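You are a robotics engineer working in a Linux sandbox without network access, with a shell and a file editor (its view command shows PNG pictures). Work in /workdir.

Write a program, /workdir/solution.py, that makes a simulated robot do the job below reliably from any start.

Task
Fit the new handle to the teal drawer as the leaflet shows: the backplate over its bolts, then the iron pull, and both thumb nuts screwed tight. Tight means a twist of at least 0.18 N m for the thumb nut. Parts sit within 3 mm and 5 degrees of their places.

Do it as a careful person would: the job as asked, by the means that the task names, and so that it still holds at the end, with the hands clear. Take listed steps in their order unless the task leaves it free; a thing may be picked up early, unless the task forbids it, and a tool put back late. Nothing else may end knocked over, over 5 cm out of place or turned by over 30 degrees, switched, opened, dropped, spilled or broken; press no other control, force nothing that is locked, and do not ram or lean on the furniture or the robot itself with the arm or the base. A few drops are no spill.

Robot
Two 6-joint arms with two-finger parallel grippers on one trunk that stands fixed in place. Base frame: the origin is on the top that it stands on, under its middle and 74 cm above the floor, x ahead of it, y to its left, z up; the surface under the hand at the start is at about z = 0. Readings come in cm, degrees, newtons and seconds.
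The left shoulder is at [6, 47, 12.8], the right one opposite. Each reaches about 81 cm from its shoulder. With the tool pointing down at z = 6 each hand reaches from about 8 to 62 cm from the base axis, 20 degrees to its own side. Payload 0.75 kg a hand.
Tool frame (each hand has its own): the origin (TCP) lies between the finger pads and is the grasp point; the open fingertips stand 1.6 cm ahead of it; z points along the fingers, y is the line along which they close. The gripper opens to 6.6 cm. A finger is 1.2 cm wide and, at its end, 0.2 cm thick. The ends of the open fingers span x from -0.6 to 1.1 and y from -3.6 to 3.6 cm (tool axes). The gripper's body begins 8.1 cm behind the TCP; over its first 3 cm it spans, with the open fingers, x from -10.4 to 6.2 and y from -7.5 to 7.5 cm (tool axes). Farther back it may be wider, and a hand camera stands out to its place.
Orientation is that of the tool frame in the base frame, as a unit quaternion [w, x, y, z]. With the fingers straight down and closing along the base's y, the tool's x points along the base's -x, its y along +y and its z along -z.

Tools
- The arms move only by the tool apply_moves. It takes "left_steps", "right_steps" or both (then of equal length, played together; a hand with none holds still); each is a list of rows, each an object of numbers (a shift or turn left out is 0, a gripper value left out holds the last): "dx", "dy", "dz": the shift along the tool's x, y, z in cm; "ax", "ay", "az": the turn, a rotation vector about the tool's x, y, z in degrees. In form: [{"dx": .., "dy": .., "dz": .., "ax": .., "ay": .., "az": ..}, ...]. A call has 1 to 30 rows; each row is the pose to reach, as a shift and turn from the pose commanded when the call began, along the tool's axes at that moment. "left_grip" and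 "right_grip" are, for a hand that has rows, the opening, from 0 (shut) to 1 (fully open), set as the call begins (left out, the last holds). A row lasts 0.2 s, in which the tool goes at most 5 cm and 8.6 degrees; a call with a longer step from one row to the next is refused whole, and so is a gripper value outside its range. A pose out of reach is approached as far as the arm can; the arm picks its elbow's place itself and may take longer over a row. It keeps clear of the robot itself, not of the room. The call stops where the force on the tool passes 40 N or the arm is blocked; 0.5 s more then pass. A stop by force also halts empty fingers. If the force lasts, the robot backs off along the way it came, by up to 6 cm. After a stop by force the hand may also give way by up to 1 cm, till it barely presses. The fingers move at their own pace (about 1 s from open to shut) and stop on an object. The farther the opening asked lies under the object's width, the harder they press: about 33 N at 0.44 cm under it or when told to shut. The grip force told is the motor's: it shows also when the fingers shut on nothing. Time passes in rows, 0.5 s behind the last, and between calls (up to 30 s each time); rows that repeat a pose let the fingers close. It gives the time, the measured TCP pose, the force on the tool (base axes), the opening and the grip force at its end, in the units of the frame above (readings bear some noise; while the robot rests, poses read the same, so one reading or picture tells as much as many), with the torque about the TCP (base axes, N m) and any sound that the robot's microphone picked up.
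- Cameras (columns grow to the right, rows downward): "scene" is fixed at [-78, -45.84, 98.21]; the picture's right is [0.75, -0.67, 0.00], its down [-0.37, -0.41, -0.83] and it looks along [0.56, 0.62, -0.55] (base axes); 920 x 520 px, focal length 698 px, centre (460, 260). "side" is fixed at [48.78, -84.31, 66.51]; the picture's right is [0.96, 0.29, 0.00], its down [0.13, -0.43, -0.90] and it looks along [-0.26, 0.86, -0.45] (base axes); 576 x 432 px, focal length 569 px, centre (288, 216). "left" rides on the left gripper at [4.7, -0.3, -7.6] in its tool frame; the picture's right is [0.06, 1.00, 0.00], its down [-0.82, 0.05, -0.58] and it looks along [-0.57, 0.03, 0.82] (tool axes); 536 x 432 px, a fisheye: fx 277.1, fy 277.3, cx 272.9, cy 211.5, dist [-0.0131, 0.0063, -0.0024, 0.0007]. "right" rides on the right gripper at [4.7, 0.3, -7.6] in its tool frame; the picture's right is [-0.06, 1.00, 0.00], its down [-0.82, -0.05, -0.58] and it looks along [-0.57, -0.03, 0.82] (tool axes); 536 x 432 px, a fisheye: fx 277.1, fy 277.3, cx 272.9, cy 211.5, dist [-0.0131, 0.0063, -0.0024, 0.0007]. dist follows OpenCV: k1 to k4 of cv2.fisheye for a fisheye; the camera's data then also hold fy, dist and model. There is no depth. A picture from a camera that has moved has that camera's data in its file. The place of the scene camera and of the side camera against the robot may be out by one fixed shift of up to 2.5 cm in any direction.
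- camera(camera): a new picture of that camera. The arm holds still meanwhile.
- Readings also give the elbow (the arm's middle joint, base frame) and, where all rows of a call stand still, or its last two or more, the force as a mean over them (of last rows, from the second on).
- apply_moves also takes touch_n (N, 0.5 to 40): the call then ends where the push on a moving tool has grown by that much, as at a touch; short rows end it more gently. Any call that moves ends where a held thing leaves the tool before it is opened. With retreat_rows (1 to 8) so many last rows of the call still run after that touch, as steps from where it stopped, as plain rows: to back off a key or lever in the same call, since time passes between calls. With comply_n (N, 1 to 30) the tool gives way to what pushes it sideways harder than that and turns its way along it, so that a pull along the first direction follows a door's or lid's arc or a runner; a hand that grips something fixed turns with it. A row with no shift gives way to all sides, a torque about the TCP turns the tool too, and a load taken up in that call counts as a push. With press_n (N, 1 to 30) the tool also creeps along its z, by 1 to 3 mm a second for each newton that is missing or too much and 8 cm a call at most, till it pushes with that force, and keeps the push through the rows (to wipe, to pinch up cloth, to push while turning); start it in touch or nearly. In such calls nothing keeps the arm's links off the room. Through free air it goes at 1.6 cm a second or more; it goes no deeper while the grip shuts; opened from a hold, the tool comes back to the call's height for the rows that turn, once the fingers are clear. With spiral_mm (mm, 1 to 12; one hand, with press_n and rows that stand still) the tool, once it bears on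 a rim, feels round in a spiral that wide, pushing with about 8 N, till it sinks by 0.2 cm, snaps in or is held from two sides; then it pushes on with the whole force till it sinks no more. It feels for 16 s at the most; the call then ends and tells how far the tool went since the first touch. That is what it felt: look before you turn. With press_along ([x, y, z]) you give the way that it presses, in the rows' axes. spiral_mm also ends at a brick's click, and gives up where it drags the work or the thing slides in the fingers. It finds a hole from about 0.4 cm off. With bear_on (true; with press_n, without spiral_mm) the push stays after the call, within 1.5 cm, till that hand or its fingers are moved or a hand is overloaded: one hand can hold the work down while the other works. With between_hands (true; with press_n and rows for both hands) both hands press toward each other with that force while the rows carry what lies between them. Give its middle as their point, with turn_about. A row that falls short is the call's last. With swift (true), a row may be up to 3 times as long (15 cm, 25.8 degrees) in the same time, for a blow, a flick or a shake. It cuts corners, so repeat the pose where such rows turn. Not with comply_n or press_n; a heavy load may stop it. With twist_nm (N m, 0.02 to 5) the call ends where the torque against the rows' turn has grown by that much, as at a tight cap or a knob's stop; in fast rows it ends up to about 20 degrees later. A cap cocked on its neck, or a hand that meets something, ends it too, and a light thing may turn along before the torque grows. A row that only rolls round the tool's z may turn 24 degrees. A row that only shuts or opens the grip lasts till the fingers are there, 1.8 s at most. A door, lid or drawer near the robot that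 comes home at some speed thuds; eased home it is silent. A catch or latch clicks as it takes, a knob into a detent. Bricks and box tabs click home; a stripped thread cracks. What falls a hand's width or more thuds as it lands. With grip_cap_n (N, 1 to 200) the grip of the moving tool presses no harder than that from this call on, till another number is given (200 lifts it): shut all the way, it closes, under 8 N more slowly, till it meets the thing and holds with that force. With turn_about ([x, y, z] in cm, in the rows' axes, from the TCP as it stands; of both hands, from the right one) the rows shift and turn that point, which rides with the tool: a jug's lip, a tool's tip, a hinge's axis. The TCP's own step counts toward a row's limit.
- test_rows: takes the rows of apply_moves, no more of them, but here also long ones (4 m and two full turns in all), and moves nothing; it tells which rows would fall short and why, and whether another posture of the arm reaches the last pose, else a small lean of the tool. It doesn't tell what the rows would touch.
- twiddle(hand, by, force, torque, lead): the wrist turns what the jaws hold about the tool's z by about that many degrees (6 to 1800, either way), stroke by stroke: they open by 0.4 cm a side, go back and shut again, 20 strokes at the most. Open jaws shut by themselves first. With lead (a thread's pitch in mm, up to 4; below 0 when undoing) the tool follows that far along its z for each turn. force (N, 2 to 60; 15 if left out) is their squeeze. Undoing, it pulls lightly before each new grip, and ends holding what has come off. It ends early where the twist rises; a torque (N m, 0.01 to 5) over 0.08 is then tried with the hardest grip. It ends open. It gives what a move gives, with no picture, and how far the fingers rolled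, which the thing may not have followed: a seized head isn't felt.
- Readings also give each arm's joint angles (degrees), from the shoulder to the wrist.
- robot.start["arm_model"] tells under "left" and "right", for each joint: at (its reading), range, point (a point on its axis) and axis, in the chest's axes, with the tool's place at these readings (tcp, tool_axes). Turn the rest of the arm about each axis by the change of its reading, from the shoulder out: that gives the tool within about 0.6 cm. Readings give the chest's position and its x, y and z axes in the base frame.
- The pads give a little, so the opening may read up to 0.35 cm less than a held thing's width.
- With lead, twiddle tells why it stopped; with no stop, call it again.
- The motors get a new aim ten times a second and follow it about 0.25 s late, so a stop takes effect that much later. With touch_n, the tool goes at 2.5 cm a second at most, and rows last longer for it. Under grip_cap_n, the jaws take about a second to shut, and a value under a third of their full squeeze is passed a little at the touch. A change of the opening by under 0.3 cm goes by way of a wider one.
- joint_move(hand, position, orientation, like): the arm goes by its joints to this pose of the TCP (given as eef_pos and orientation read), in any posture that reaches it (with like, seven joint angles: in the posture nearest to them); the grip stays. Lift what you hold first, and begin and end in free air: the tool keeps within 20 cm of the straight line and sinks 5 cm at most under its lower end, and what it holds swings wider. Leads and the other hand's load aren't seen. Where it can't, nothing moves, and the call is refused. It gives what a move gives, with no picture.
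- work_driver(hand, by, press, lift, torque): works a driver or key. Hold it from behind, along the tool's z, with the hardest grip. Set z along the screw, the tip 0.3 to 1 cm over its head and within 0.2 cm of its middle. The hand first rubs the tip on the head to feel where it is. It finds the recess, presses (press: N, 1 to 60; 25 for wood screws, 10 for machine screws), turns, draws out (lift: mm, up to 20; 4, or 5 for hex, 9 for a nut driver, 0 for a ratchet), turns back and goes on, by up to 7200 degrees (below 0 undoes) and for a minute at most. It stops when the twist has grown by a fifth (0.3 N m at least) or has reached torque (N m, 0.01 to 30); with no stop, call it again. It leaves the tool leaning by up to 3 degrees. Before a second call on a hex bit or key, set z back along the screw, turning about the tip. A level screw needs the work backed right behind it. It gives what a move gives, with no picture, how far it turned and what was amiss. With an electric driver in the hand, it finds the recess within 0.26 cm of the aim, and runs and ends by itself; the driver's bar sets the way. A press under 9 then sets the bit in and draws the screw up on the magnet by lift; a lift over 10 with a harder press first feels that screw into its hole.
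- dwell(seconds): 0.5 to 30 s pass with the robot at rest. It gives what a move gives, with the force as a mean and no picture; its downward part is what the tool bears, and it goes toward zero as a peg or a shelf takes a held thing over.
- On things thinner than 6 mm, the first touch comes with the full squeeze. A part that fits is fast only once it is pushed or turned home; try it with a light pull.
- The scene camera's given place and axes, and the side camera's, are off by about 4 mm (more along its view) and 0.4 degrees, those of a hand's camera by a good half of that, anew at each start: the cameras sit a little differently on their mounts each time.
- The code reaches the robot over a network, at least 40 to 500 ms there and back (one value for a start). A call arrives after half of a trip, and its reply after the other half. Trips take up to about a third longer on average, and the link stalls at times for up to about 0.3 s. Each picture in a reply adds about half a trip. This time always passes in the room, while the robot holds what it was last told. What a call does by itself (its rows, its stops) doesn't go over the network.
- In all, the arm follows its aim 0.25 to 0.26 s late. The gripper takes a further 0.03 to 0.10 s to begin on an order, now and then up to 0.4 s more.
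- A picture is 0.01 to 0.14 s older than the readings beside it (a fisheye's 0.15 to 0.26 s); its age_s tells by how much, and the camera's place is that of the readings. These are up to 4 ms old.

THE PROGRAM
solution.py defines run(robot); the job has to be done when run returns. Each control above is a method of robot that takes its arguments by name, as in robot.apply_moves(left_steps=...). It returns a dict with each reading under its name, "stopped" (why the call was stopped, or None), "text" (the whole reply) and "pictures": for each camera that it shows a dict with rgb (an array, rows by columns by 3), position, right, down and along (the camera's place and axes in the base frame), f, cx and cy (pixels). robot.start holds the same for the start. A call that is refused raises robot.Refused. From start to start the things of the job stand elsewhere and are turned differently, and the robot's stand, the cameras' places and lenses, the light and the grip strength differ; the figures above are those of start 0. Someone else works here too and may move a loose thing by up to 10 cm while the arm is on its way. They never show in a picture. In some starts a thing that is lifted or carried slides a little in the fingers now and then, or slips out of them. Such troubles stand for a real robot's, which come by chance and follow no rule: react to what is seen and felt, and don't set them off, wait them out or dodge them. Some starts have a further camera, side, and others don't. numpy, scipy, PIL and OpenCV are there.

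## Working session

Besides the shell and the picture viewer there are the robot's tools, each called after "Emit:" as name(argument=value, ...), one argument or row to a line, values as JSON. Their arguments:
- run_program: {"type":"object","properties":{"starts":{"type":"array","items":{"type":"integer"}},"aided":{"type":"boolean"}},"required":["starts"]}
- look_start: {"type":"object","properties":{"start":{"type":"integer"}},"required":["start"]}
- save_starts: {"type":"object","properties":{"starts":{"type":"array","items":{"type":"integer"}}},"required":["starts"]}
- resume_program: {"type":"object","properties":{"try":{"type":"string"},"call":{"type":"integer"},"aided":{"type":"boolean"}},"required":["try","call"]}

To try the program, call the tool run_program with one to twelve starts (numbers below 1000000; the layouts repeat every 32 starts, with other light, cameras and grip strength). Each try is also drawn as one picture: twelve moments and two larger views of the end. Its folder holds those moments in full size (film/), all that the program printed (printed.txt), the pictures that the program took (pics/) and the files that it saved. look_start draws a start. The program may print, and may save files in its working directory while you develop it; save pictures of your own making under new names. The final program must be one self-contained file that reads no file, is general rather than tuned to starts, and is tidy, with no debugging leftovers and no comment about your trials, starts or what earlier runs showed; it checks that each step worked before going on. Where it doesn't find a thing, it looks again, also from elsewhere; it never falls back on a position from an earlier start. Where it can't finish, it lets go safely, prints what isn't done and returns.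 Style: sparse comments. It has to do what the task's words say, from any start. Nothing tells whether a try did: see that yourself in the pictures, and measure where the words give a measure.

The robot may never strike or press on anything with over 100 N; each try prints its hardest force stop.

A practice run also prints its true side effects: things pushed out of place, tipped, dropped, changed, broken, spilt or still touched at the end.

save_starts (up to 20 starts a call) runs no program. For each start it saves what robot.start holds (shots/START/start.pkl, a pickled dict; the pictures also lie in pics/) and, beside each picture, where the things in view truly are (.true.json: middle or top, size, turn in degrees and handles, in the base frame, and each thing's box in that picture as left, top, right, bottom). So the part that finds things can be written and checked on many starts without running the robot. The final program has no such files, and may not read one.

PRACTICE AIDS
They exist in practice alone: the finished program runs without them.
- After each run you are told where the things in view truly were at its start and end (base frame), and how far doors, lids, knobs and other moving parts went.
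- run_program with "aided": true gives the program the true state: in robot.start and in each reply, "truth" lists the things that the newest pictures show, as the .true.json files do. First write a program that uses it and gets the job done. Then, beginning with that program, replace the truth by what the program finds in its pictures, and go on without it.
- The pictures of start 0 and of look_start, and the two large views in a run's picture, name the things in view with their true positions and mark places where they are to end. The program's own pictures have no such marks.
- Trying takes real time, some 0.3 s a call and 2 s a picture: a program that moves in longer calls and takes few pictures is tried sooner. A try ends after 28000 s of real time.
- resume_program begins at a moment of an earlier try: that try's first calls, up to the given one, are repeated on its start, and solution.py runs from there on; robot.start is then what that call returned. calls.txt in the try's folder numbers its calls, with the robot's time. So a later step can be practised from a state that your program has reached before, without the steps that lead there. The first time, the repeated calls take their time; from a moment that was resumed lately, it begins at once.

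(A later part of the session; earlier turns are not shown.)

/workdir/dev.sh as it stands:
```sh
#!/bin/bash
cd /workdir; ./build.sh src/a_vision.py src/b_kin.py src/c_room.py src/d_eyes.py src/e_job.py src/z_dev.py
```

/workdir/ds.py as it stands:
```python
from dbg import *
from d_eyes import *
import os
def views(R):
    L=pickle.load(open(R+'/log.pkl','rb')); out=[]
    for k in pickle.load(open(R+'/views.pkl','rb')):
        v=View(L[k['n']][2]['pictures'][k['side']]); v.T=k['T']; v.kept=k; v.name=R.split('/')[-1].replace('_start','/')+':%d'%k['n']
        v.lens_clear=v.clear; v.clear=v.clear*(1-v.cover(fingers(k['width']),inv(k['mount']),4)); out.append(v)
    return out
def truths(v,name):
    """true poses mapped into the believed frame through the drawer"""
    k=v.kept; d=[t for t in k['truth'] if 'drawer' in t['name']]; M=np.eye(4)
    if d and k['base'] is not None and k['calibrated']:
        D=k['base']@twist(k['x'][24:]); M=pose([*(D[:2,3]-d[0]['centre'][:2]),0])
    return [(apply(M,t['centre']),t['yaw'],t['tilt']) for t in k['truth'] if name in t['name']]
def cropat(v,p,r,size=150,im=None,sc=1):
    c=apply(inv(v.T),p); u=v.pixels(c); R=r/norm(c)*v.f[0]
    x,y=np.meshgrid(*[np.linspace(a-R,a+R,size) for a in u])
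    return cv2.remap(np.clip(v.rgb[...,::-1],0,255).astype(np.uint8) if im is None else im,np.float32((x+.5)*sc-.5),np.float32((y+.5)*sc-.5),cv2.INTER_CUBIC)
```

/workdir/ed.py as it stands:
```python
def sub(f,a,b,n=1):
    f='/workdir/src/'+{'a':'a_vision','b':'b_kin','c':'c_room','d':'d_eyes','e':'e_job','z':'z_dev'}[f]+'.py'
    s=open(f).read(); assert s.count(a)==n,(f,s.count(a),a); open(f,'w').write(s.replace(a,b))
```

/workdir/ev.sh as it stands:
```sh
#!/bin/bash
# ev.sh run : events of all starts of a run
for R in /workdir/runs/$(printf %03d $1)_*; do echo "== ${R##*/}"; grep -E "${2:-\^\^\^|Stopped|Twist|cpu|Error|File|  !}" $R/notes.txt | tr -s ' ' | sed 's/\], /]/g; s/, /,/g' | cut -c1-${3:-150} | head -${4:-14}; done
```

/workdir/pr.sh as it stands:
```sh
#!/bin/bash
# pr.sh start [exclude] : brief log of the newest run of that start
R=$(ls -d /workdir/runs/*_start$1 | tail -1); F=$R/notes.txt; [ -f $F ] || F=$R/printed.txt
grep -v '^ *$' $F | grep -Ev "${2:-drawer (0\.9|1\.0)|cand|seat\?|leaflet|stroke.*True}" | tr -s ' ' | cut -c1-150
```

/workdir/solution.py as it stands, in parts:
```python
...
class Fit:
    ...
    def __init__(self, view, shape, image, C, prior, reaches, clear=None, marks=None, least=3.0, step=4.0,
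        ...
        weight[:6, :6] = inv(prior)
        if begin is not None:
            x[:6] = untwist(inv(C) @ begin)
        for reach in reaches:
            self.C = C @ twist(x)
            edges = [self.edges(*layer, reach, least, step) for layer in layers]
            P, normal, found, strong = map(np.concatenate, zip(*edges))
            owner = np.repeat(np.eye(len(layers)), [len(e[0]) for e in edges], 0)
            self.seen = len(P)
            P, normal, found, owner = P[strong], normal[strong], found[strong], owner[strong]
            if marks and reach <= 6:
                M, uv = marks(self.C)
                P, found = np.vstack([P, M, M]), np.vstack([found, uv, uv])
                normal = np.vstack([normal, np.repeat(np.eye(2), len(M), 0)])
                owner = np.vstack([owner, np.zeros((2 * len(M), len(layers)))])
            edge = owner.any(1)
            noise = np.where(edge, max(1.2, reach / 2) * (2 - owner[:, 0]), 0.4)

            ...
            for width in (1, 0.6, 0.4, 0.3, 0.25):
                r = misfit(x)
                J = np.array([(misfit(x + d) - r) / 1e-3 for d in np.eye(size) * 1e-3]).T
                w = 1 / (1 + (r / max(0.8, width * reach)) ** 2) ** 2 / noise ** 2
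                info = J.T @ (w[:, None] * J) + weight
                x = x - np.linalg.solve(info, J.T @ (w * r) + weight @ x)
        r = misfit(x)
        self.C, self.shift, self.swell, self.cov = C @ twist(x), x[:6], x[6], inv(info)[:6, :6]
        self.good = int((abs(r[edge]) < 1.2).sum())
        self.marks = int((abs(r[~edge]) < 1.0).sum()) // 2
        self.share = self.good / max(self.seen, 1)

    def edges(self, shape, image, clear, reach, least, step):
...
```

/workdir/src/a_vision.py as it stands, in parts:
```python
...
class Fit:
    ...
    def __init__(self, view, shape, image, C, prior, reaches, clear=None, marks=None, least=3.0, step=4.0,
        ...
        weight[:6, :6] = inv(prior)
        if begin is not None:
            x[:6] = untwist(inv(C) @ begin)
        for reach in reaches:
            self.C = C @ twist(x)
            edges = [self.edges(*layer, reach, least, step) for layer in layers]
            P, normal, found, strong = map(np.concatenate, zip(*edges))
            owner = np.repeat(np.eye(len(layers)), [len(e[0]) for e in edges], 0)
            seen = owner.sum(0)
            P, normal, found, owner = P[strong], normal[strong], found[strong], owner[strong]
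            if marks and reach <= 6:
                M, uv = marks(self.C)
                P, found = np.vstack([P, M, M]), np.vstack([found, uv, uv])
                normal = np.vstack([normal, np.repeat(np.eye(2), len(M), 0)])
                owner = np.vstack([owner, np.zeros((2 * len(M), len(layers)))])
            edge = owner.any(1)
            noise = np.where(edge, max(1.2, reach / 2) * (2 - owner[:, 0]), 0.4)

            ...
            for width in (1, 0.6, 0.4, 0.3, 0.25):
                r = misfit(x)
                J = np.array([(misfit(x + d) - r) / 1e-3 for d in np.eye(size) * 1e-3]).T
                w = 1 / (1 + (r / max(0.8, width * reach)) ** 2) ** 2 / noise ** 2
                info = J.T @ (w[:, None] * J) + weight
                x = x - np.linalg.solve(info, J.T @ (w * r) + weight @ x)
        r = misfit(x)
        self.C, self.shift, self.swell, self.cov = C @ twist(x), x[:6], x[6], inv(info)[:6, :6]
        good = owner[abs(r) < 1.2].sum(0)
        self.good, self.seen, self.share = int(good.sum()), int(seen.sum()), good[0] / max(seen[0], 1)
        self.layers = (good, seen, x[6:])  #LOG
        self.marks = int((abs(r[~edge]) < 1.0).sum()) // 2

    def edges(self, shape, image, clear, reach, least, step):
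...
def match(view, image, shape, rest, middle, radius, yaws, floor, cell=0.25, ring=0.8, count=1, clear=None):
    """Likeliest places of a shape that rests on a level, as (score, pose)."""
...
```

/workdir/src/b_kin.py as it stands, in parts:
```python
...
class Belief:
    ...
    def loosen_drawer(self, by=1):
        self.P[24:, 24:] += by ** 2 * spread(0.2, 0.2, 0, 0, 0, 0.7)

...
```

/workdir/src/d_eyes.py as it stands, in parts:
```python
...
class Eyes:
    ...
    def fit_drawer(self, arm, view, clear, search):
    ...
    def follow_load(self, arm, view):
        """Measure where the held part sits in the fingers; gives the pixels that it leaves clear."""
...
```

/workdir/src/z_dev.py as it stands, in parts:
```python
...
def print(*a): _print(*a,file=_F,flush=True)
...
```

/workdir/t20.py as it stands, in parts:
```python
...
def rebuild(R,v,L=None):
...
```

View /workdir/v/a.png

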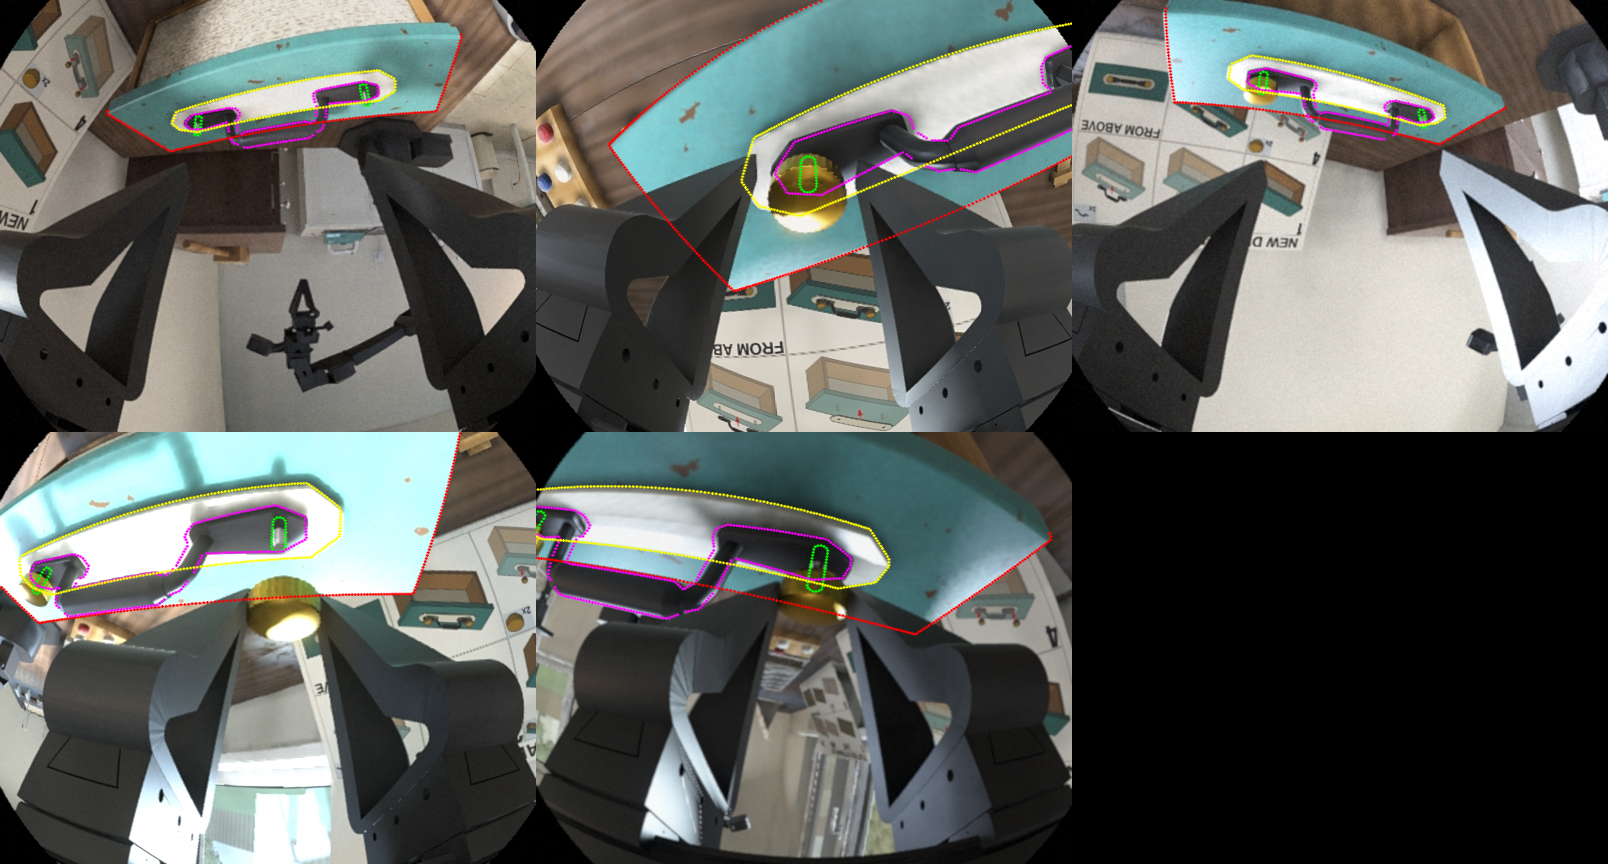

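```bash
cd /workdir && python3 - <<'E'
from ed import sub
sub('a',"""            self.seen = len(P)
""","""            seen = owner.sum(0)
""")
sub('a',"""        self.good = int((abs(r[edge]) < 1.2).sum())
        self.marks = int((abs(r[~edge]) < 1.0).sum()) // 2
        self.share = self.good / max(self.seen, 1)
""","""        good = owner[abs(r) < 1.2].sum(0)
        self.good, self.seen, self.share = int(good.sum()), int(seen.sum()), good[0] / max(seen[0], 1)
        self.layers = (good, seen, x[6:])  #LOG
        self.marks = int((abs(r[~edge]) < 1.0).sum()) // 2
""")
E
cat > t21.py <<'E'
from t20 import *
import re,sys
from multiprocessing import Pool
def one(R):
    L=pickle.load(open(R+'/log.pkl','rb')); ns={int(l.split()[0]) for l in open(R+'/notes.txt') if re.match(r'\d+ +drawer \d',l)}
    rows=[]
    for v in views(R):
        if v.kept['n'] in ns and v.kept['calibrated']:
            job,arm=rebuild(R,v,L); clear=v.clear
            try:
                if arm.load: clear=job.eyes.follow_load(arm,v)
            except Trouble: continue
            job.belief.loosen_drawer()
            H,S,f,sound=job.eyes.fit_drawer(arm,v,clear,False)
            rows.append((v.name,sound,f.layers,f.marks,f.shift))
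    return rows
if __name__=='__main__':
    for rows in Pool(2).map(one,sorted(glob.glob(f'runs/{sys.argv[1]}_*'))):
        full=[r for r in rows if len(r[2][0])==3]
        print(rows[0][0],len(rows),'unsound',sum(not r[1] for r in rows), *([] if not full else ['share',np.median([r[2][0]/np.maximum(r[2][1],1) for r in full],0),'min',np.min([r[2][0]/np.maximum(r[2][1],1) for r in full],0),'swell',np.median([r[2][2] for r in full],0)]))
        for r in [r for r in rows if not r[1]][:5]: print('    ',r[0],*r[2][:2],r[3],r[4].round(1))
E
time python3 t21.py 022
```

```text
022/0:7 26 unsound 0 share [1.   0.2  0.76] min [0.78 0.08 0.24] swell [ 0.16 -0.02 -0.09]
022/1:7 49 unsound 4 share [0.99 0.45 0.9 ] min [0.13 0.09 0.03] swell [ 0.25 -0.02  0.04]
     022/1:79 [31. 16. 16.] [128. 154. 128.] 1 [ 0.2 -0.1  0.   1.3  0.8  0.5]
     022/1:185 [31.  7. 13.] [113.  21.  57.] 0 [ 0.  -0.5 -0.  -0.  -0.1 -1.7]
     022/1:188 [14. 13. 28.] [108.  48.  78.] 1 [-0.3  0.1  0.1  0.1  0.2  0.8]
     022/1:192 [ 9. 23.  3.] [ 67. 134. 114.] 0 [ 0.  -0.2 -0.   0.  -0.1  0.1]
022/2:6 58 unsound 7 share [0.87 0.56 0.62] min [0.46 0.29 0.11] swell [ 0.01  0.01 -0.21]
     022/2:137 [77. 13. 11.] [112.  27.  55.] 1 [-0.1  0.2 -0.1 -0.   0.1  0.3]
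     022/2:185 [73. 13. 21.] [112.  22.  56.] 2 [-0.2  0.2 -0.1 -0.1 -0.   0.3]
     022/2:355 [51. 71. 55.] [ 73. 152. 112.] 4 [-0.   0.3  0.   0.  -0.2  0.5]
     022/2:398 [36. 47. 72.] [ 78. 125. 131.] 2 [ 0.1  0.  -0.   0.  -0.1  0. ]
     022/2:404 [64. 32. 55.] [105.  49.  90.] 2 [-0.1 -0.  -0.   0.1 -0.1 -0.1]
022/3:7 9 unsound 0
022/4:8 23 unsound 1 share [0.94 0.45 0.57] min [0.77 0.38 0.03] swell [-0.03  0.08 -0.28]
     022/4:136 [116.  54.   2.] [123. 126.  74.] 0 [ 0.   0.   0.  -0.3  0.1 -0.2]
022/5:7 34 unsound 1 share [1.   0.51 0.31] min [0.01 0.15 0.02] swell [ 0.11 -0.06 -0.06]
     022/5:397 [1. 7. 1.] [125.  22.  56.] 0 [-0.   0.  -0.   0.   0.   0.1]
022/6:7 31 unsound 3 share [0.99 0.5  0.49] min [0.79 0.07 0.09] swell [ 0.09  0.15 -0.05]
     022/6:100 [108.  20.  45.] [109.  29.  64.] 0 [ 0.  -0.   0.  -0.1 -0.2  0. ]
     022/6:103 [109.  26.  57.] [109.  34.  64.] 0 [ 0.  -0.  -0.   0.1  0.1  0.1]
     022/6:106 [109.  23.  47.] [109.  31.  65.] 0 [ 0.   0.  -0.   0.1  0.1  0. ]
022/7:9 1 unsound 0
real	0m20.715s
user	0m31.877s
sys	0m3.373s
```

```bash
cd /workdir && sed -i 's/for s,ns in .*/for s,ns in eval(sys.argv[2]):/; s/R=f.runs\/022_start{s}./R=f"runs\/{sys.argv[1]}_start{s}"/' t20.py && python3 t20.py 022 "((1,[79,185,192]),(5,[397]),(6,[103]),(4,[136]))"; grep -E '^(79|185|188|192) ' runs/022_start1/notes.txt | cut -c1-150
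```

```text
022/1:79  drawer 0.248 68 1 9 False [ 0.2 -0.2  0.1  1.1  1.   0.2]
022/1:79  drawer 0.26595744680851063 81 1 10 True [-0.1  0.6  0.1 -1.1 -0.1 -2.2]
TROUBLE the drawer is not where it was
0.3 s [ 0.05 -0.04 -0.04 -1.27 -0.09 -0.49]
022/1:185  drawer 0.02702702702702703 14 0 2 False [-0. -0. -0. -0.  0.  0.]
022/1:185  drawer 0.9557522123893806 197 2 2 True [ 0.9 -0.3 -0.   0.   0.1 -3.9]
0.3 s [ 0.13  0.3   0.23 -1.94 -1.33  0.06]
022/1:192  drawer 0.10256410256410256 35 0 4 False [ 0.  -0.2 -0.  -0.  -0.1  0.1]
022/1:192  drawer 0.8382352941176471 150 6 1 True [ 1.  -1.2  0.1 -0.4  0.3 -4.7]
0.3 s [ 0.16  0.29  0.21 -2.04 -1.22  0.37]
022/5:397  drawer 0.007936507936507936 11 0 4 False [-0.  0. -0.  0.  0.  0.]
022/5:397  drawer 0.9864864864864865 91 3 1 True [ 1.2  0.8  0.  -0.1  0.  -2.8]
0.4 s [-0.63  0.32  0.14  0.17 -3.12  2.98]
022/6:103  drawer 1.0 196 0 2 False [ 0.  -0.  -0.   0.1  0.1  0.1]
022/6:103  drawer 1.0 198 0 2 True [ 0.  -0.  -0.   0.1  0.1  0.1]
0.3 s [ 1.68  0.32  0.02 -2.19 -2.71 -2.45]
022/4:136  drawer 0.9344262295081968 173 1 2 False [ 0.  -0.   0.  -0.3  0.1 -0.1]
0.1 s [-0.68  0.43  0.19  4.89  0.65 -0.01]
79  drawer 0.25 30 1 7 [ 0.15 -0.23  0.05  0.91  0.78  0.04]
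79  drawer 0.3 17 3 3 [-0.1  -0.87  0.19  1.54  0.59 -1.76]
79  drawer 1.0 55 5 1 [ 0.   -0.02  0.16 -0.45 -0.58 -0.12]
79 calibrated right [ 0.16  0.12  0.11 -2.05 -0.12  0.47 -0.27 -0.09 -0.53 -0.   -0.03  0.01] [  28.41    9.96   14.95   -0.      0.   -169.11]
185  held 0.96 0.15 [ -1.    -0.    -1.59 -13.29  22.61 -58.7 ]
185  drawer 0.25 28 0 3 [-0.01 -0.48 -0.02 -0.02 -0.04 -1.28]
185  drawer 0.42 47 1 2 [-0.11 -0.06 -0.05 -0.03  0.05  1.43]
185  drawer 0.96 108 2 2 [ 0.2   0.27 -0.02  0.06  0.1  -0.48]
188  held 0.96 0.05 [ -1.02   0.03  -1.69 -13.03  25.67 -58.23]
188  drawer 0.17 19 1 1 [-0.28  0.09  0.13  0.03  0.21  0.91]
188  drawer 0.45 47 0 4 [ 0.13 -1.37 -0.01 -0.    0.    6.8 ]
188  drawer 0.46 48 0 4 [-0.1   1.46  0.02 -0.06 -0.01  6.99]
188 ^^^ the drawer is not where it was [([28.3, 10.0, 16.1], 9.0, 4), ([28.4, 10.1, 18.3], -172.0, 4), ([20.4, 8.9, 18.7], 33.0, 4), ([25.1, -21.3, 0.
188 site 0 [19.71  9.41 16.5  -0.   -0.   27.48]
192  held 0.79 0.04 [ -1.08   0.05  -1.84 -11.97  26.75 -57.96]
192  drawer 0.06 4 1 4 [-0.18  0.27 -0.06  0.04 -0.12  0.87]
192  drawer 1.0 57 0 4 [ 0.08  0.86  0.06  0.04 -0.19  3.46]
192  drawer 0.96 55 3 1 [-0.11 -0.64  0.09 -0.26  0.15  2.99]
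```

View /workdir/v/a.png

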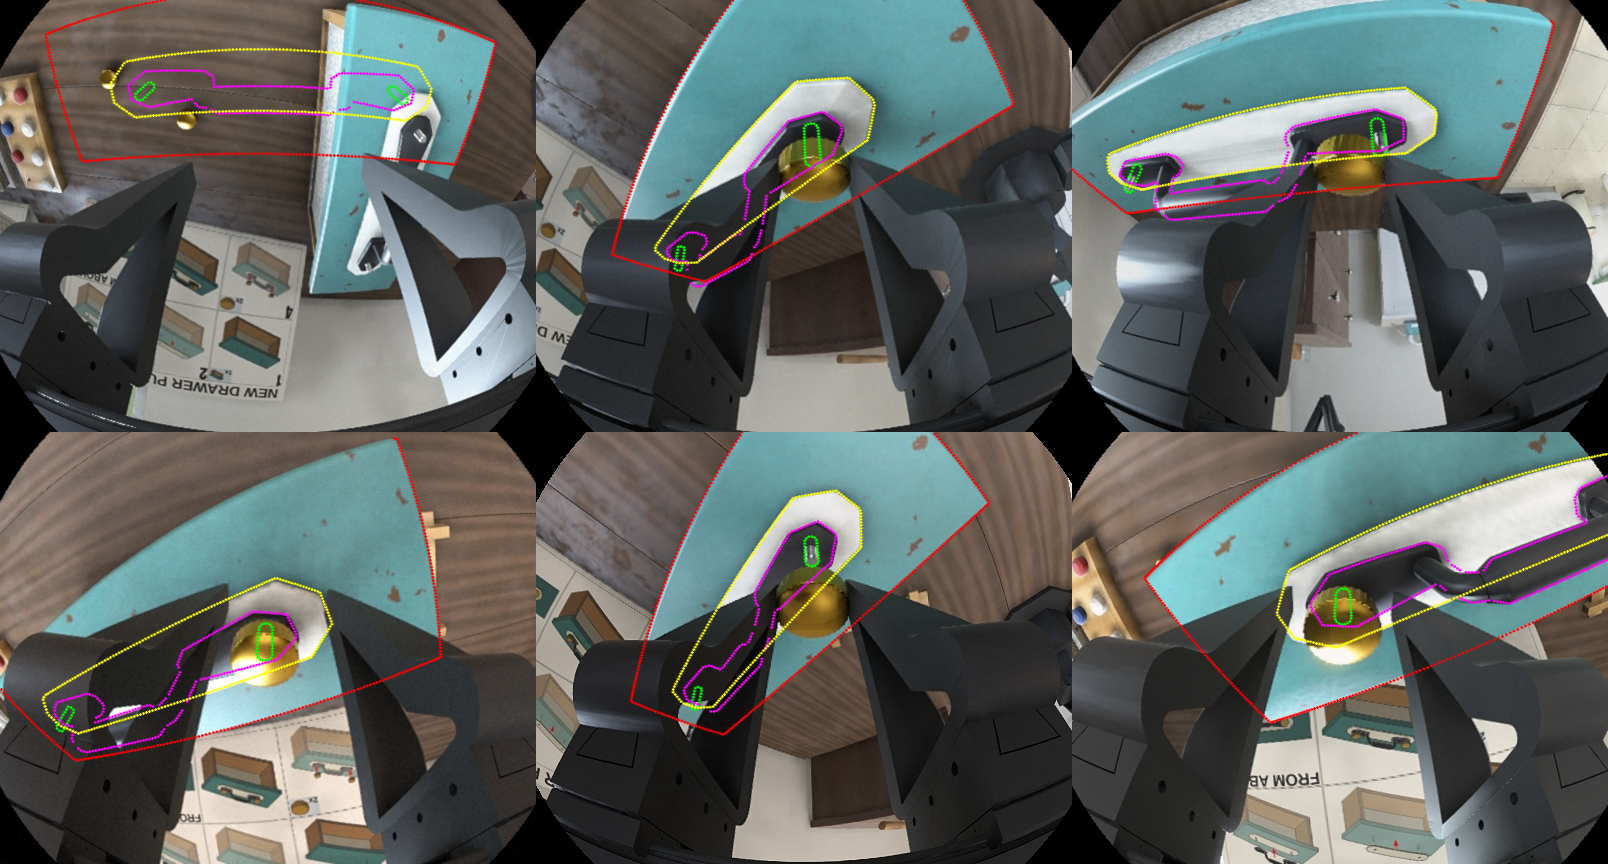

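```bash
cd /workdir && ./dev.sh && echo ok
```

```text
ok
```

Emit:
run_program(
  starts=[1,2,3,4,6,7],
  aided=true,
)

```text
start 1: the program ran to its end; ended at 599 s after 350 calls; force stops 0; side effects: none; picture: runs/023_start1/film.png
truly, at the start (base frame, cm): painted drawer middle [28.0, 10.1, 8.5], turned -169.0 degrees; enamel backplate middle [31.3, 25.8, 1.6], turned 4.0 degrees; iron pull middle [32.7, 36.5, 2.0], turned 174.0 degrees; thumb nut middle [30.3, -10.7, 0.8], turned 59.0 degrees; thumb nut middle [25.1, -21.3, 0.8], turned 149.0 degrees; wooden rest middle [31.3, 25.8, 0.7], turned -86.0 degrees; covered button middle [31.7, -42.3, 2.1], turned 90.0 degrees; covered button middle [26.1, -42.3, 2.1], turned 90.0 degrees; covered button middle [37.3, -42.3, 2.1], turned 90.0 degrees; covered button middle [31.7, -36.7, 2.1], turned 90.0 degrees; covered button middle [26.1, -36.7, 2.1], turned 90.0 degrees; covered button middle [37.3, -36.7, 2.1], turned 90.0 degrees; button block middle [34.5, -39.5, 1.1], turned -90.0 degrees; covered button middle [42.9, -36.7, 2.1], turned 90.0 degrees; padded ottoman lid middle [34.5, -70.0, 2.5], turned -90.0 degrees
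truly, at the end (base frame, cm): painted drawer middle [27.9, 10.3, 8.5], turned -170.0 degrees; enamel backplate middle [28.0, 10.3, 15.2], turned 10.0 degrees; iron pull middle [28.0, 10.3, 17.4], turned -170.0 degrees; thumb nut middle [20.1, 8.9, 16.7], turned -160.0 degrees; thumb nut middle [35.8, 11.7, 16.7], turned -165.0 degrees; covered button middle [26.1, -42.3, 2.1], turned 90.0 degrees; covered button middle [31.7, -42.3, 2.1], turned 90.0 degrees; covered button middle [26.1, -36.7, 2.1], turned 90.0 degrees; covered button middle [31.7, -36.7, 2.1], turned 90.0 degrees; covered button middle [37.3, -42.3, 2.1], turned 90.0 degrees; covered button middle [37.3, -36.7, 2.1], turned 90.0 degrees; button block middle [34.5, -39.5, 1.1], turned -90.0 degrees; covered button middle [42.9, -36.7, 2.1], turned 90.0 degrees; wooden rest middle [31.3, 25.8, 0.7], turned -86.0 degrees; padded ottoman lid middle [34.5, -70.0, 2.5], turned -90.0 degrees

start 2: the program ran to its end; ended at 694 s after 378 calls; force stops 0; side effects: none; picture: runs/023_start2/film.png
truly, at the start (base frame, cm): painted drawer middle [21.8, 7.5, 8.5], turned 53.0 degrees; enamel backplate middle [30.2, 29.9, 1.6], turned -2.0 degrees; iron pull middle [29.7, 45.0, 2.0], turned 133.0 degrees; thumb nut middle [22.0, -21.7, 0.8], turned 171.0 degrees; thumb nut middle [3.6, -17.7, 0.8], turned -81.0 degrees; wooden rest middle [30.2, 29.9, 0.7], turned -92.0 degrees; covered button middle [32.3, -37.3, 2.1], turned 90.0 degrees; covered button middle [26.7, -37.3, 2.1], turned 90.0 degrees; covered button middle [21.1, -37.3, 2.1], turned 90.0 degrees; covered button middle [32.3, -31.7, 2.1], turned 90.0 degrees; covered button middle [26.7, -31.7, 2.1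], turned 90.0 degrees; button block middle [29.5, -34.5, 1.1], turned -90.0 degrees; covered button middle [37.9, -31.7, 2.1], turned 90.0 degrees; covered button middle [21.1, -31.7, 2.1], turned 90.0 degrees; padded ottoman lid middle [29.5, -65.0, 2.5], turned -90.0 degrees; leaflet middle [55.7, 16.9, 13.3], turned -96.0 degrees
truly, at the end (base frame, cm): painted drawer middle [21.5, 7.3, 8.5], turned 54.0 degrees; enamel backplate middle [21.4, 7.3, 15.2], turned -126.0 degrees; iron pull middle [21.5, 7.2, 17.4], turned 54.0 degrees; thumb nut middle [16.7, 0.9, 16.7], turned 145.0 degrees; thumb nut middle [26.2, 13.8, 16.7], turned -116.0 degrees; covered button middle [26.7, -37.3, 2.1], turned 90.0 degrees; covered button middle [21.1, -37.3, 2.1], turned 90.0 degrees; covered button middle [32.3, -37.3, 2.1], turned 90.0 degrees; covered button middle [26.7, -31.7, 2.1], turned 90.0 degrees; covered button middle [21.1, -31.7, 2.1], turned 90.0 degrees; covered button middle [32.3, -31.7, 2.1], turned 90.0 degrees; button block middle [29.5, -34.5, 1.1], turned -90.0 degrees; covered button middle [37.9, -31.7, 2.1], turned 90.0 degrees; wooden rest middle [30.2, 29.9, 0.7], turned -92.0 degrees; padded ottoman lid middle [29.5, -65.0, 2.5], turned -90.0 degrees; leaflet middle [56.9, -65.0, 13.3], turned -90.0 degrees

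start 3: the program ran to its end; ended at 644 s after 338 calls; force stops 0; side effects: none; picture: runs/023_start3/film.png
truly, at the start (base frame, cm): painted drawer middle [32.0, 10.3, 8.5], turned -163.0 degrees; enamel backplate middle [34.0, 27.0, 1.6], turned -3.0 degrees; iron pull middle [29.9, 40.3, 2.0], turned 2.0 degrees; thumb nut middle [26.0, -25.2, 0.8], turned -58.0 degrees; thumb nut middle [30.4, -14.0, 0.8], turned -103.0 degrees; wooden rest middle [34.0, 27.0, 0.7], turned -93.0 degrees; leaflet middle [61.1, -3.8, 13.3], turned -91.0 degrees; covered button middle [26.1, -36.7, 2.1], turned 90.0 degrees; covered button middle [31.7, -36.7, 2.1], turned 90.0 degrees; covered button middle [37.3, -36.7, 2.1], turned 90.0 degrees; covered button middle [42.9, -36.7, 2.1], turned 90.0 degrees; button block middle [34.5, -39.5, 1.1], turned -90.0 degrees
truly, at the end (base frame, cm): painted drawer middle [31.8, 10.4, 8.5], turned -163.0 degrees; enamel backplate middle [31.9, 10.4, 15.2], turned 17.0 degrees; iron pull middle [31.9, 10.4, 17.4], turned 17.0 degrees; thumb nut middle [39.5, 12.8, 16.7], turned -104.0 degrees; thumb nut middle [24.2, 8.0, 16.7], turned 28.0 degrees; covered button middle [26.1, -42.3, 2.1], turned 90.0 degrees; covered button middle [31.7, -42.3, 2.1], turned 90.0 degrees; covered button middle [26.1, -36.7, 2.1], turned 90.0 degrees; covered button middle [31.7, -36.7, 2.1], turned 90.0 degrees; covered button middle [37.3, -42.3, 2.1], turned 90.0 degrees; covered button middle [37.3, -36.7, 2.1], turned 90.0 degrees; button block middle [34.5, -39.5, 1.1], turned -90.0 degrees; covered button middle [42.9, -36.7, 2.1], turned 90.0 degrees; wooden rest middle [34.0, 27.0, 0.7], turned -93.0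 degrees; padded ottoman lid middle [34.5, -70.0, 2.5], turned -90.0 degrees

start 4: the program ran to its end; ended at 1172 s after 530 calls; force stops 1, the hardest at 40 N; side effects: none; picture: runs/023_start4/film.png
truly, at the start (base frame, cm): painted drawer middle [31.0, 11.9, 8.5], turned -75.0 degrees; enamel backplate middle [40.3, 36.6, 1.6], turned 9.0 degrees; iron pull middle [23.4, 45.8, 2.0], turned -174.0 degrees; thumb nut middle [31.6, -14.8, 0.8], turned -94.0 degrees; thumb nut middle [15.5, 4.5, 0.8], turned -30.0 degrees; wooden rest middle [40.3, 36.6, 0.7], turned -81.0 degrees; covered button middle [31.7, -32.3, 2.1], turned 90.0 degrees; padded ottoman lid middle [34.5, -60.0, 2.5], turned -90.0 degrees; covered button middle [26.1, -32.3, 2.1], turned 90.0 degrees; covered button middle [37.3, -32.3, 2.1], turned 90.0 degrees; covered button middle [31.7, -26.7, 2.1], turned 90.0 degrees; button block middle [34.5, -29.5, 1.1], turned -90.0 degrees; covered button middle [26.1, -26.7, 2.1], turned 90.0 degrees; covered button middle [37.3, -26.7, 2.1], turned 90.0 degrees; covered button middle [42.9, -26.7, 2.1], turned 90.0 degrees; leaflet middle [61.9, -60.0, 13.3], turned -90.0 degrees
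truly, at the end (base frame, cm): painted drawer middle [30.3, 11.6, 8.5], turned -72.0 degrees; enamel backplate middle [30.3, 11.6, 15.2], turned -72.0 degrees; iron pull middle [23.3, 35.1, 0.9], turned 149.0 degrees; thumb nut middle [31.6, -14.8, 0.8], turned -94.0 degrees; thumb nut middle [15.5, 4.5, 0.8], turned -30.0 degrees; covered button middle [26.1, -32.3, 2.1], turned 90.0 degrees; covered button middle [31.7, -32.3, 2.1], turned 90.0 degrees; covered button middle [37.3, -32.3, 2.1], turned 90.0 degrees; covered button middle [26.1, -26.7, 2.1], turned 90.0 degrees; padded ottoman lid middle [34.5, -60.0, 2.5], turned -90.0 degrees; covered button middle [31.7, -26.7, 2.1], turned 90.0 degrees; button block middle [34.5, -29.5, 1.1], turned -90.0 degrees; covered button middle [37.3, -26.7, 2.1], turned 90.0 degrees; wooden rest middle [44.9, 36.8, 0.7], turned -67.0 degrees; covered button middle [42.9, -26.7, 2.1], turned 90.0 degrees

start 6: the program ran to its end; ended at 667 s after 320 calls; force stops 0; side effects: none; picture: runs/023_start6/film.png
truly, at the start (base frame, cm): painted drawer middle [31.0, 4.6, 8.5], turned -169.0 degrees; enamel backplate middle [28.8, 22.1, 1.6], turned -19.0 degrees; iron pull middle [35.5, 44.4, 2.0], turned -71.0 degrees; thumb nut middle [36.7, -11.8, 0.8], turned -29.0 degrees; thumb nut middle [9.2, -19.6, 0.8], turned 12.0 degrees; wooden rest middle [28.8, 22.1, 0.7], turned -109.0 degrees; covered button middle [31.7, -37.3, 2.1], turned 90.0 degrees; covered button middle [26.1, -37.3, 2.1], turned 90.0 degrees; covered button middle [37.3, -37.3, 2.1], turned 90.0 degrees; covered button middle [31.7, -31.7, 2.1], turned 90.0 degrees; covered button middle [26.1, -31.7, 2.1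], turned 90.0 degrees; button block middle [34.5, -34.5, 1.1], turned -90.0 degrees; covered button middle [37.3, -31.7, 2.1], turned 90.0 degrees; padded ottoman lid middle [34.5, -65.0, 2.5], turned -90.0 degrees; covered button middle [42.9, -31.7, 2.1], turned 90.0 degrees; leaflet middle [61.9, -65.0, 13.3], turned -90.0 degrees
truly, at the end (base frame, cm): painted drawer middle [31.0, 4.7, 8.5], turned -168.0 degrees; enamel backplate middle [31.0, 4.6, 15.2], turned 12.0 degrees; iron pull middle [31.0, 4.8, 17.4], turned 12.0 degrees; thumb nut middle [23.2, 3.1, 16.7], turned 97.0 degrees; thumb nut middle [38.8, 6.3, 16.7], turned 99.0 degrees; covered button middle [26.1, -37.3, 2.1], turned 90.0 degrees; covered button middle [31.7, -37.3, 2.1], turned 90.0 degrees; covered button middle [26.1, -31.7, 2.1], turned 90.0 degrees; covered button middle [37.3, -37.3, 2.1], turned 90.0 degrees; covered button middle [31.7, -31.7, 2.1], turned 90.0 degrees; button block middle [34.5, -34.5, 1.1], turned -90.0 degrees; covered button middle [37.3, -31.7, 2.1], turned 90.0 degrees; covered button middle [42.9, -31.7, 2.1], turned 90.0 degrees; padded ottoman lid middle [34.5, -65.0, 2.5], turned -90.0 degrees; wooden rest middle [28.8, 22.2, 0.7], turned -109.0 degrees

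start 7: the program ran to its end; ended at 724 s after 380 calls; force stops 0; side effects: none; picture: runs/023_start7/film.png
truly, at the start (base frame, cm): painted drawer middle [31.3, -3.2, 8.5], turned -83.0 degrees; enamel backplate middle [21.6, 27.9, 1.6], turned 8.0 degrees; iron pull middle [30.6, 35.8, 2.0], turned 174.0 degrees; thumb nut middle [21.1, -2.2, 0.8], turned 4.0 degrees; thumb nut middle [33.6, -28.3, 0.8], turned 177.0 degrees; wooden rest middle [21.6, 27.9, 0.7], turned -82.0 degrees; leaflet middle [53.5, -3.7, 13.3], turned -98.0 degrees; covered button middle [26.1, -36.7, 2.1], turned 90.0 degrees; covered button middle [31.7, -36.7, 2.1], turned 90.0 degrees; covered button middle [37.3, -36.7, 2.1], turned 90.0 degrees; covered button middle [42.9, -36.7, 2.1], turned 90.0 degrees; button block middle [34.5, -39.5, 1.1], turned -90.0 degrees
truly, at the end (base frame, cm): painted drawer middle [31.4, -3.2, 8.5], turned -84.0 degrees; enamel backplate middle [31.5, -3.3, 15.2], turned -84.0 degrees; iron pull middle [31.5, -3.3, 17.4], turned 96.0 degrees; thumb nut middle [32.3, -11.2, 16.7], turned 174.0 degrees; thumb nut middle [30.6, 4.7, 16.7], turned 168.0 degrees; covered button middle [26.1, -42.3, 2.1], turned 90.0 degrees; covered button middle [31.7, -42.3, 2.1], turned 90.0 degrees; covered button middle [26.1, -36.7, 2.1], turned 90.0 degrees; covered button middle [31.7, -36.7, 2.1], turned 90.0 degrees; covered button middle [37.3, -42.3, 2.1], turned 90.0 degrees; covered button middle [37.3, -36.7, 2.1], turned 90.0 degrees; button block middle [34.5, -39.5, 1.1], turned -90.0 degrees; wooden rest middle [21.6, 27.9, 0.7], turned -82.0 degrees; padded ottoman lid middle [34.5, -70.0, 2.5], turned -90.0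 degrees
```

```bash
cd /workdir; ./ev.sh 23 '' 190 26
```

```text
== 023_start1
Twist on the thumb nut: 0.27 N m.
Twist on the thumb nut: 0.30 N m.
cpu 19
== 023_start2
15 ^^^ the backplate has moved [([30.2,29.9,1.6]-2.0,0),([29.7,45.0,2.0]133.0,0),([22.0,-21.7,0.8]171.0,0),([3.6,-17.7,0.8]-81.0,0)]
Twist on the thumb nut: 0.27 N m.
Twist on the thumb nut: 0.25 N m.
cpu 21
== 023_start3
Twist on the thumb nut: 0.29 N m.
207 ^^^ the thumb nut is not where it was [([32.0,10.3,15.2]17.0,0),([32.0,10.3,17.4]17.0,0),([26.0,-25.2,0.8]-58.0,0),([24.2,8.0,16.7]27.0,0)]
Twist on the thumb nut: 0.30 N m.
cpu 21
== 023_start4
81 ! apply_moves left hand out of reach,approached as far as the arm can: row 1 (row 1: joint 5 at its end (1 is at the shoulder); short by 1.5 cm and 5.0 degrees)
84 ^^^ the pull cannot be made out in the fingers [([30.5,12.0,15.2]-73.0,0),([32.7,11.2,18.0]106.0,20),([31.6,-14.8,0.8]-94.0,0),([15.5,4.5,0.8]-30.0,0)]
145 ^^^ the pull does not go over its bolts [([30.3,11.6,15.2]-72.0,0),([31.0,11.1,19.4]-77.0,5),([31.6,-14.8,0.8]-94.0,0),([15.5,4.5,0.8]-30.0,0)]
147 ! apply_moves stopped in row 20 (left hand): the force on the tool passed its limit at 40 N (the readings are from after the stop); the commanded pose is now the measured one
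147 ^^^ stopped in row 20 (left hand): the force on the tool passed [([30.3,11.6,15.2]-72.0,0),([23.7,45.0,5.9]-151.0,34),([31.6,-14.8,0.8]-94.0,0),([15.5,4.5,0.8]-30.0,0)]
149 ^^^ the pull is not in the fingers [([30.3,11.6,15.2]-72.0,0),([23.6,45.6,4.7]-140.0,105),([31.6,-14.8,0.8]-94.0,0),([15.5,4.5,0.8]-30.0,0)]
152 ! apply_moves heard: thud
218 ^^^ the pull is not where it was [([30.3,11.6,15.2]-72.0,0),([23.3,35.1,0.9]149.0,99),([31.6,-14.8,0.8]-94.0,0),([15.5,4.5,0.8]-30.0,0)]
242 ^^^ the pull is not where it was [([30.3,11.6,15.2]-72.0,0),([23.3,35.1,0.9]149.0,99),([31.6,-14.8,0.8]-94.0,0),([15.5,4.5,0.8]-30.0,0)]
314 ^^^ the pull is not where it was [([30.3,11.6,15.2]-72.0,0),([23.3,35.1,0.9]149.0,99),([31.6,-14.8,0.8]-94.0,0),([15.5,4.5,0.8]-30.0,0)]
372 ^^^ the pull is not where it was [([30.3,11.6,15.2]-72.0,0),([23.3,35.1,0.9]149.0,99),([31.6,-14.8,0.8]-94.0,0),([15.5,4.5,0.8]-30.0,0)]
386 ^^^ the pull is not where it was [([30.3,11.6,15.2]-72.0,0),([23.3,35.1,0.9]149.0,99),([31.6,-14.8,0.8]-94.0,0),([15.5,4.5,0.8]-30.0,0)]
459 ^^^ the pull is not where it was [([30.3,11.6,15.2]-72.0,0),([23.3,35.1,0.9]149.0,99),([31.6,-14.8,0.8]-94.0,0),([15.5,4.5,0.8]-30.0,0)]
529 ^^^ no hand can take the pull where it lies [([30.3,11.6,15.2]-72.0,0),([23.3,35.1,0.9]149.0,99),([31.6,-14.8,0.8]-94.0,0),([15.5,4.5,0.8]-30.0,0)]
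529 ^^^ no hand can take the pull where it lies [([30.3,11.6,15.2]-72.0,0),([23.3,35.1,0.9]149.0,99),([31.6,-14.8,0.8]-94.0,0),([15.5,4.5,0.8]-30.0,0)]
Stopped: no hand can take the pull where it lies.
cpu 132
== 023_start6
45 ^^^ the pull has moved [([31.0,4.5,15.2]11.0,0),([41.4,36.4,2.0]-68.0,0),([36.7,-11.8,0.8]-29.0,0),([9.2,-19.6,0.8]12.0,0)]
Twist on the thumb nut: 0.34 N m.
Twist on the thumb nut: 0.34 N m.
cpu 18
== 023_start7
Twist on the thumb nut: 0.27 N m.
Twist on the thumb nut: 0.26 N m.
cpu 17
```

```bash
cd /workdir && ./pr.sh 4 'drawer (0\.9|1\.0)|cand|seat\?|leaflet|stroke.*True|Trying' | head -70
```

```text
0 drawer hint 0.82 [ 30.4 9.8 14.95 0. 0. 104. ]
8 calibrated left [-0.82 0.45 0.09 4.7 0.77 0.18 0.09 -0.08 0.04 0.04 -0.05 0.05] [ 31.12 12.7 14.95 0. 0.01 105.29]
14 on bolt 0.05 0.05 [-0.03 -0.02 1.19 0.01 -0.02 -0. ]
14 on bolt 0.1 0.0 [ 0. -0. 1.16 0.01 0.02 0. ]
14 on bolt 0.06 0.01 [ 0. 0. 1.13 -0. 0.01 -0. ]
14 on bolt 0.0 0.0 [0. 0. 1.2 0. 0. 0. ]
14 plan backplate 0.0 left [ 0.25 0. 1.21 0. -0. 0. ] 6.6
17 part backplate 0.97 [-0.41 -0.18 -0.02 0. 0.13 0.05]
20 part backplate 0.99 [ 0.01 -0.07 -0.04 0.01 0.07 -0.12]
23 part backplate 0.99 [ 0.07 -0.01 -0.07 0.01 0.1 0.02]
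24 grasped 3.92 [-0.21 -0. -1.21 -0.17 0.18 0.1 ]
25 site 0 [ 31.12 12.7 14.95 -0.01 0. -74.71]
29 held 0.97 0.06 [-0.05 -0. -1.25 0.22 0.24 0.22]
32 held 0.99 0.06 [-0.06 -0. -1.24 0.05 0.23 0.22]
32 holes [-0.03 -0.06 2.75 -0.03 -0.07 2.76] -1.96 [([31.0, 11.8, 17.9], -75.0, 0)]
39 held 0.99 0.02 [-0.09 -0. -1.22 0.13 -0.07 0.17]
39 holes [-0.05 -0.06 1.15 -0.05 -0.07 1. ] -2.34 [([31.0, 11.9, 16.2], -75.0, 0)]
44 drawer 0.85 107 6 0 False [ 0.06 0. 0. -0.02 0.02 0.07]
44 part backplate 0.96 [ 0.03 0.07 0.02 -0.02 0.03 0.08]
The backplate is fitted.
44 plan pull 3.12 left [ 0.25 -0.04 3.35 24. -0. -0. ] 3.6
47 part pull 0.8 [-0.25 -0.13 0.02 0.19 -0.11 -0.3 ]
50 part pull 0.8 [-0.02 -0.04 0.02 0.13 -0.04 0.02]
53 part pull 0.75 [-0.14 -0.03 0.07 0.11 0.13 0.08]
54 grasped 1.2 [ -0.43 -1.31 -2.95 -23.62 0.31 -0.33]
55 site 0 [ 31.05 12.64 15.35 -0. 0. -74.89]
59 held 0.66 0.3 [ 0.81 -1.43 -2.17 -24.78 -22.74 -5.18]
62 held 0.74 0.45 [ 1.17 -1.36 -1.8 -22.67 -34.69 -8.63]
62 holes [-0.14 0.33 4.08 -0.47 -1.32 1.26] -0.72 [([31.4, 12.2, 19.3], 98.0, 11)]
76 held 0.75 0.49 [ 1.34 -1.26 -1.59 -20.15 -39.77 -9.78]
76 holes [-0.44 -0.06 2.13 -0.54 -1.34 0.83] -0.73 [([31.2, 12.1, 18.2], 102.0, 5)]
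80 held 0.74 0.48 [ 1.36 -1.25 -1.55 -20.25 -40.62 -9.51]
80 holes [-1.68 -0.7 2.29 -1.76 -1.38 0.86] -0.97 [([31.9, 11.0, 18.3], 104.0, 6)]
81 ! apply_moves left hand out of reach, approached as far as the arm can: row 1 (row 1: joint 5 at its end (1 is at the shoulder); short by 1.5 cm an
84 held 0.32 -0.09 [ 0.96 -1.36 -1.48 -18.76 -35.17 -8.74]
84 ^^^ the pull cannot be made out in the fingers [([30.5, 12.0, 15.2], -73.0, 0), ([32.7, 11.2, 18.0], 106.0, 20), ([31.6, -14.8, 0.8], -94.0, 0), ([
84 site 0 [ 30.57 12.72 15.35 0. 0.01 106.95]
89 held 0.45 0.02 [ 0.45 -1.46 -1.76 -25.77 -22.54 -5.83]
92 held 0.62 0.02 [ 0.22 -1.95 -1.54 -35.65 -20.83 -7.27]
92 holes [-0.66 -0.63 1.92 -0.63 -0.44 2.82] -1.03 [([30.8, 11.6, 19.1], -76.0, 21)]
95 held 0.81 0.1 [ -0.06 -2.17 -1.46 -40.95 -15.98 -6.69]
95 holes [-1.47 -0.53 0.48 -1.3 -0.99 2.79] -0.91 [([31.2, 11.2, 18.4], -74.0, 13)]
99 held 0.83 -0.21 [ -0.1 -2.21 -1.29 -41.44 -16.12 -6.87]
99 holes [-0.56 -1.01 2.1 -0.55 -0.79 2.59] -1.41 [([31.0, 11.9, 19.0], -75.0, 6)]
102 held 0.81 0.06 [ -0.21 -2.18 -1.48 -41. -13.06 -6.55]
102 holes [-1.21 -0.72 0.46 -1.06 -0.72 2.7 ] -1.73 [([31.0, 11.6, 18.3], -76.0, 9)]
106 held 0.77 0.04 [ -0.33 -2.24 -1.43 -42.38 -10.69 -4.92]
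106 holes [-1.11 -0.89 1.61 -1.08 -1.07 2.71] -1.52 [([31.0, 11.8, 18.8], -74.0, 8)]
109 held 0.79 0.02 [ -0.49 -2.27 -1.44 -43.43 -7.24 -3.55]
109 holes [-1.55 -0.54 0.57 -1.41 -0.97 2.7 ] -0.79 [([30.8, 11.5, 18.3], -73.0, 9)]
113 held 0.87 -0.01 [ -0.41 -2.29 -1.41 -43.84 -8.89 -4.18]
113 holes [-0.23 -0.74 2.1 -0.22 -0.23 2.16] -1.37 [([30.3, 12.4, 18.9], -76.0, 6)]
116 held 0.79 -0.1 [ -0.29 -2.22 -1.41 -42.25 -11.03 -4.75]
116 holes [-0.37 -1.11 0.6 -0.35 -0.44 1.17] -2.28 [([30.7, 12.4, 17.6], -77.0, 5)]
120 held 0.82 -0.22 [ -0.12 -2.23 -1.27 -41.98 -14.79 -5.64]
120 holes [-0.17 -0.94 2.25 -0.15 -0.37 1.76] -2.82 [([30.4, 12.3, 18.7], -76.0, 7)]
123 held 0.77 0.03 [ -0.07 -2.18 -1.36 -40.98 -15.77 -6.74]
123 holes [-0.33 -1.11 0.5 -0.3 -0.42 1.21] -2.46 [([30.7, 12.2, 17.6], -77.0, 6)]
127 held 0.72 -0.22 [ 0.07 -2.19 -1.12 -39.94 -18.74 -7.58]
127 holes [-0.13 -1.04 2.18 -0.12 -0.47 1.86] -2.77 [([30.5, 12.2, 18.6], -77.0, 7)]
130 held 0.8 0.22 [ 0.13 -2.11 -1.4 -39.52 -19.31 -7.96]
130 holes [-0.32 -0.94 0.41 -0.29 -0.43 1.24] -2.19 [([30.7, 12.0, 17.6], -77.0, 7)]
134 held 0.75 0.2 [ 0.28 -2.18 -1.06 -39.75 -26.04 -10.44]
134 holes [-0.24 -1.51 2.83 -0.14 -0.24 1.6 ] -2.74 [([30.8, 11.8, 18.9], -78.0, 8)]
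137 held 0.75 0.26 [ 0.44 -2.05 -1.29 -37.54 -26.17 -10.59]
137 holes [-0.28 -0.83 0.44 -0.26 -0.42 1.18] -2.47 [([30.9, 11.6, 17.6], -77.0, 5)]
141 held 0.77 0.45 [ 0.47 -2.17 -1.04 -40.11 -31.08 -12.11]
141 holes [-0.02 -0.87 2.53 0.02 -0.08 1.63] -3.01 [([30.5, 11.6, 18.9], -75.0, 7)]
144 held 0.77 0.41 [ 0.69 -2.16 -0.87 -39.69 -36.16 -13.74]
144 holes [-0.39 -1.06 2.03 -0.37 -0.17 2.12] -1.8 [([30.8, 11.3, 18.9], -76.0, 4)]
```

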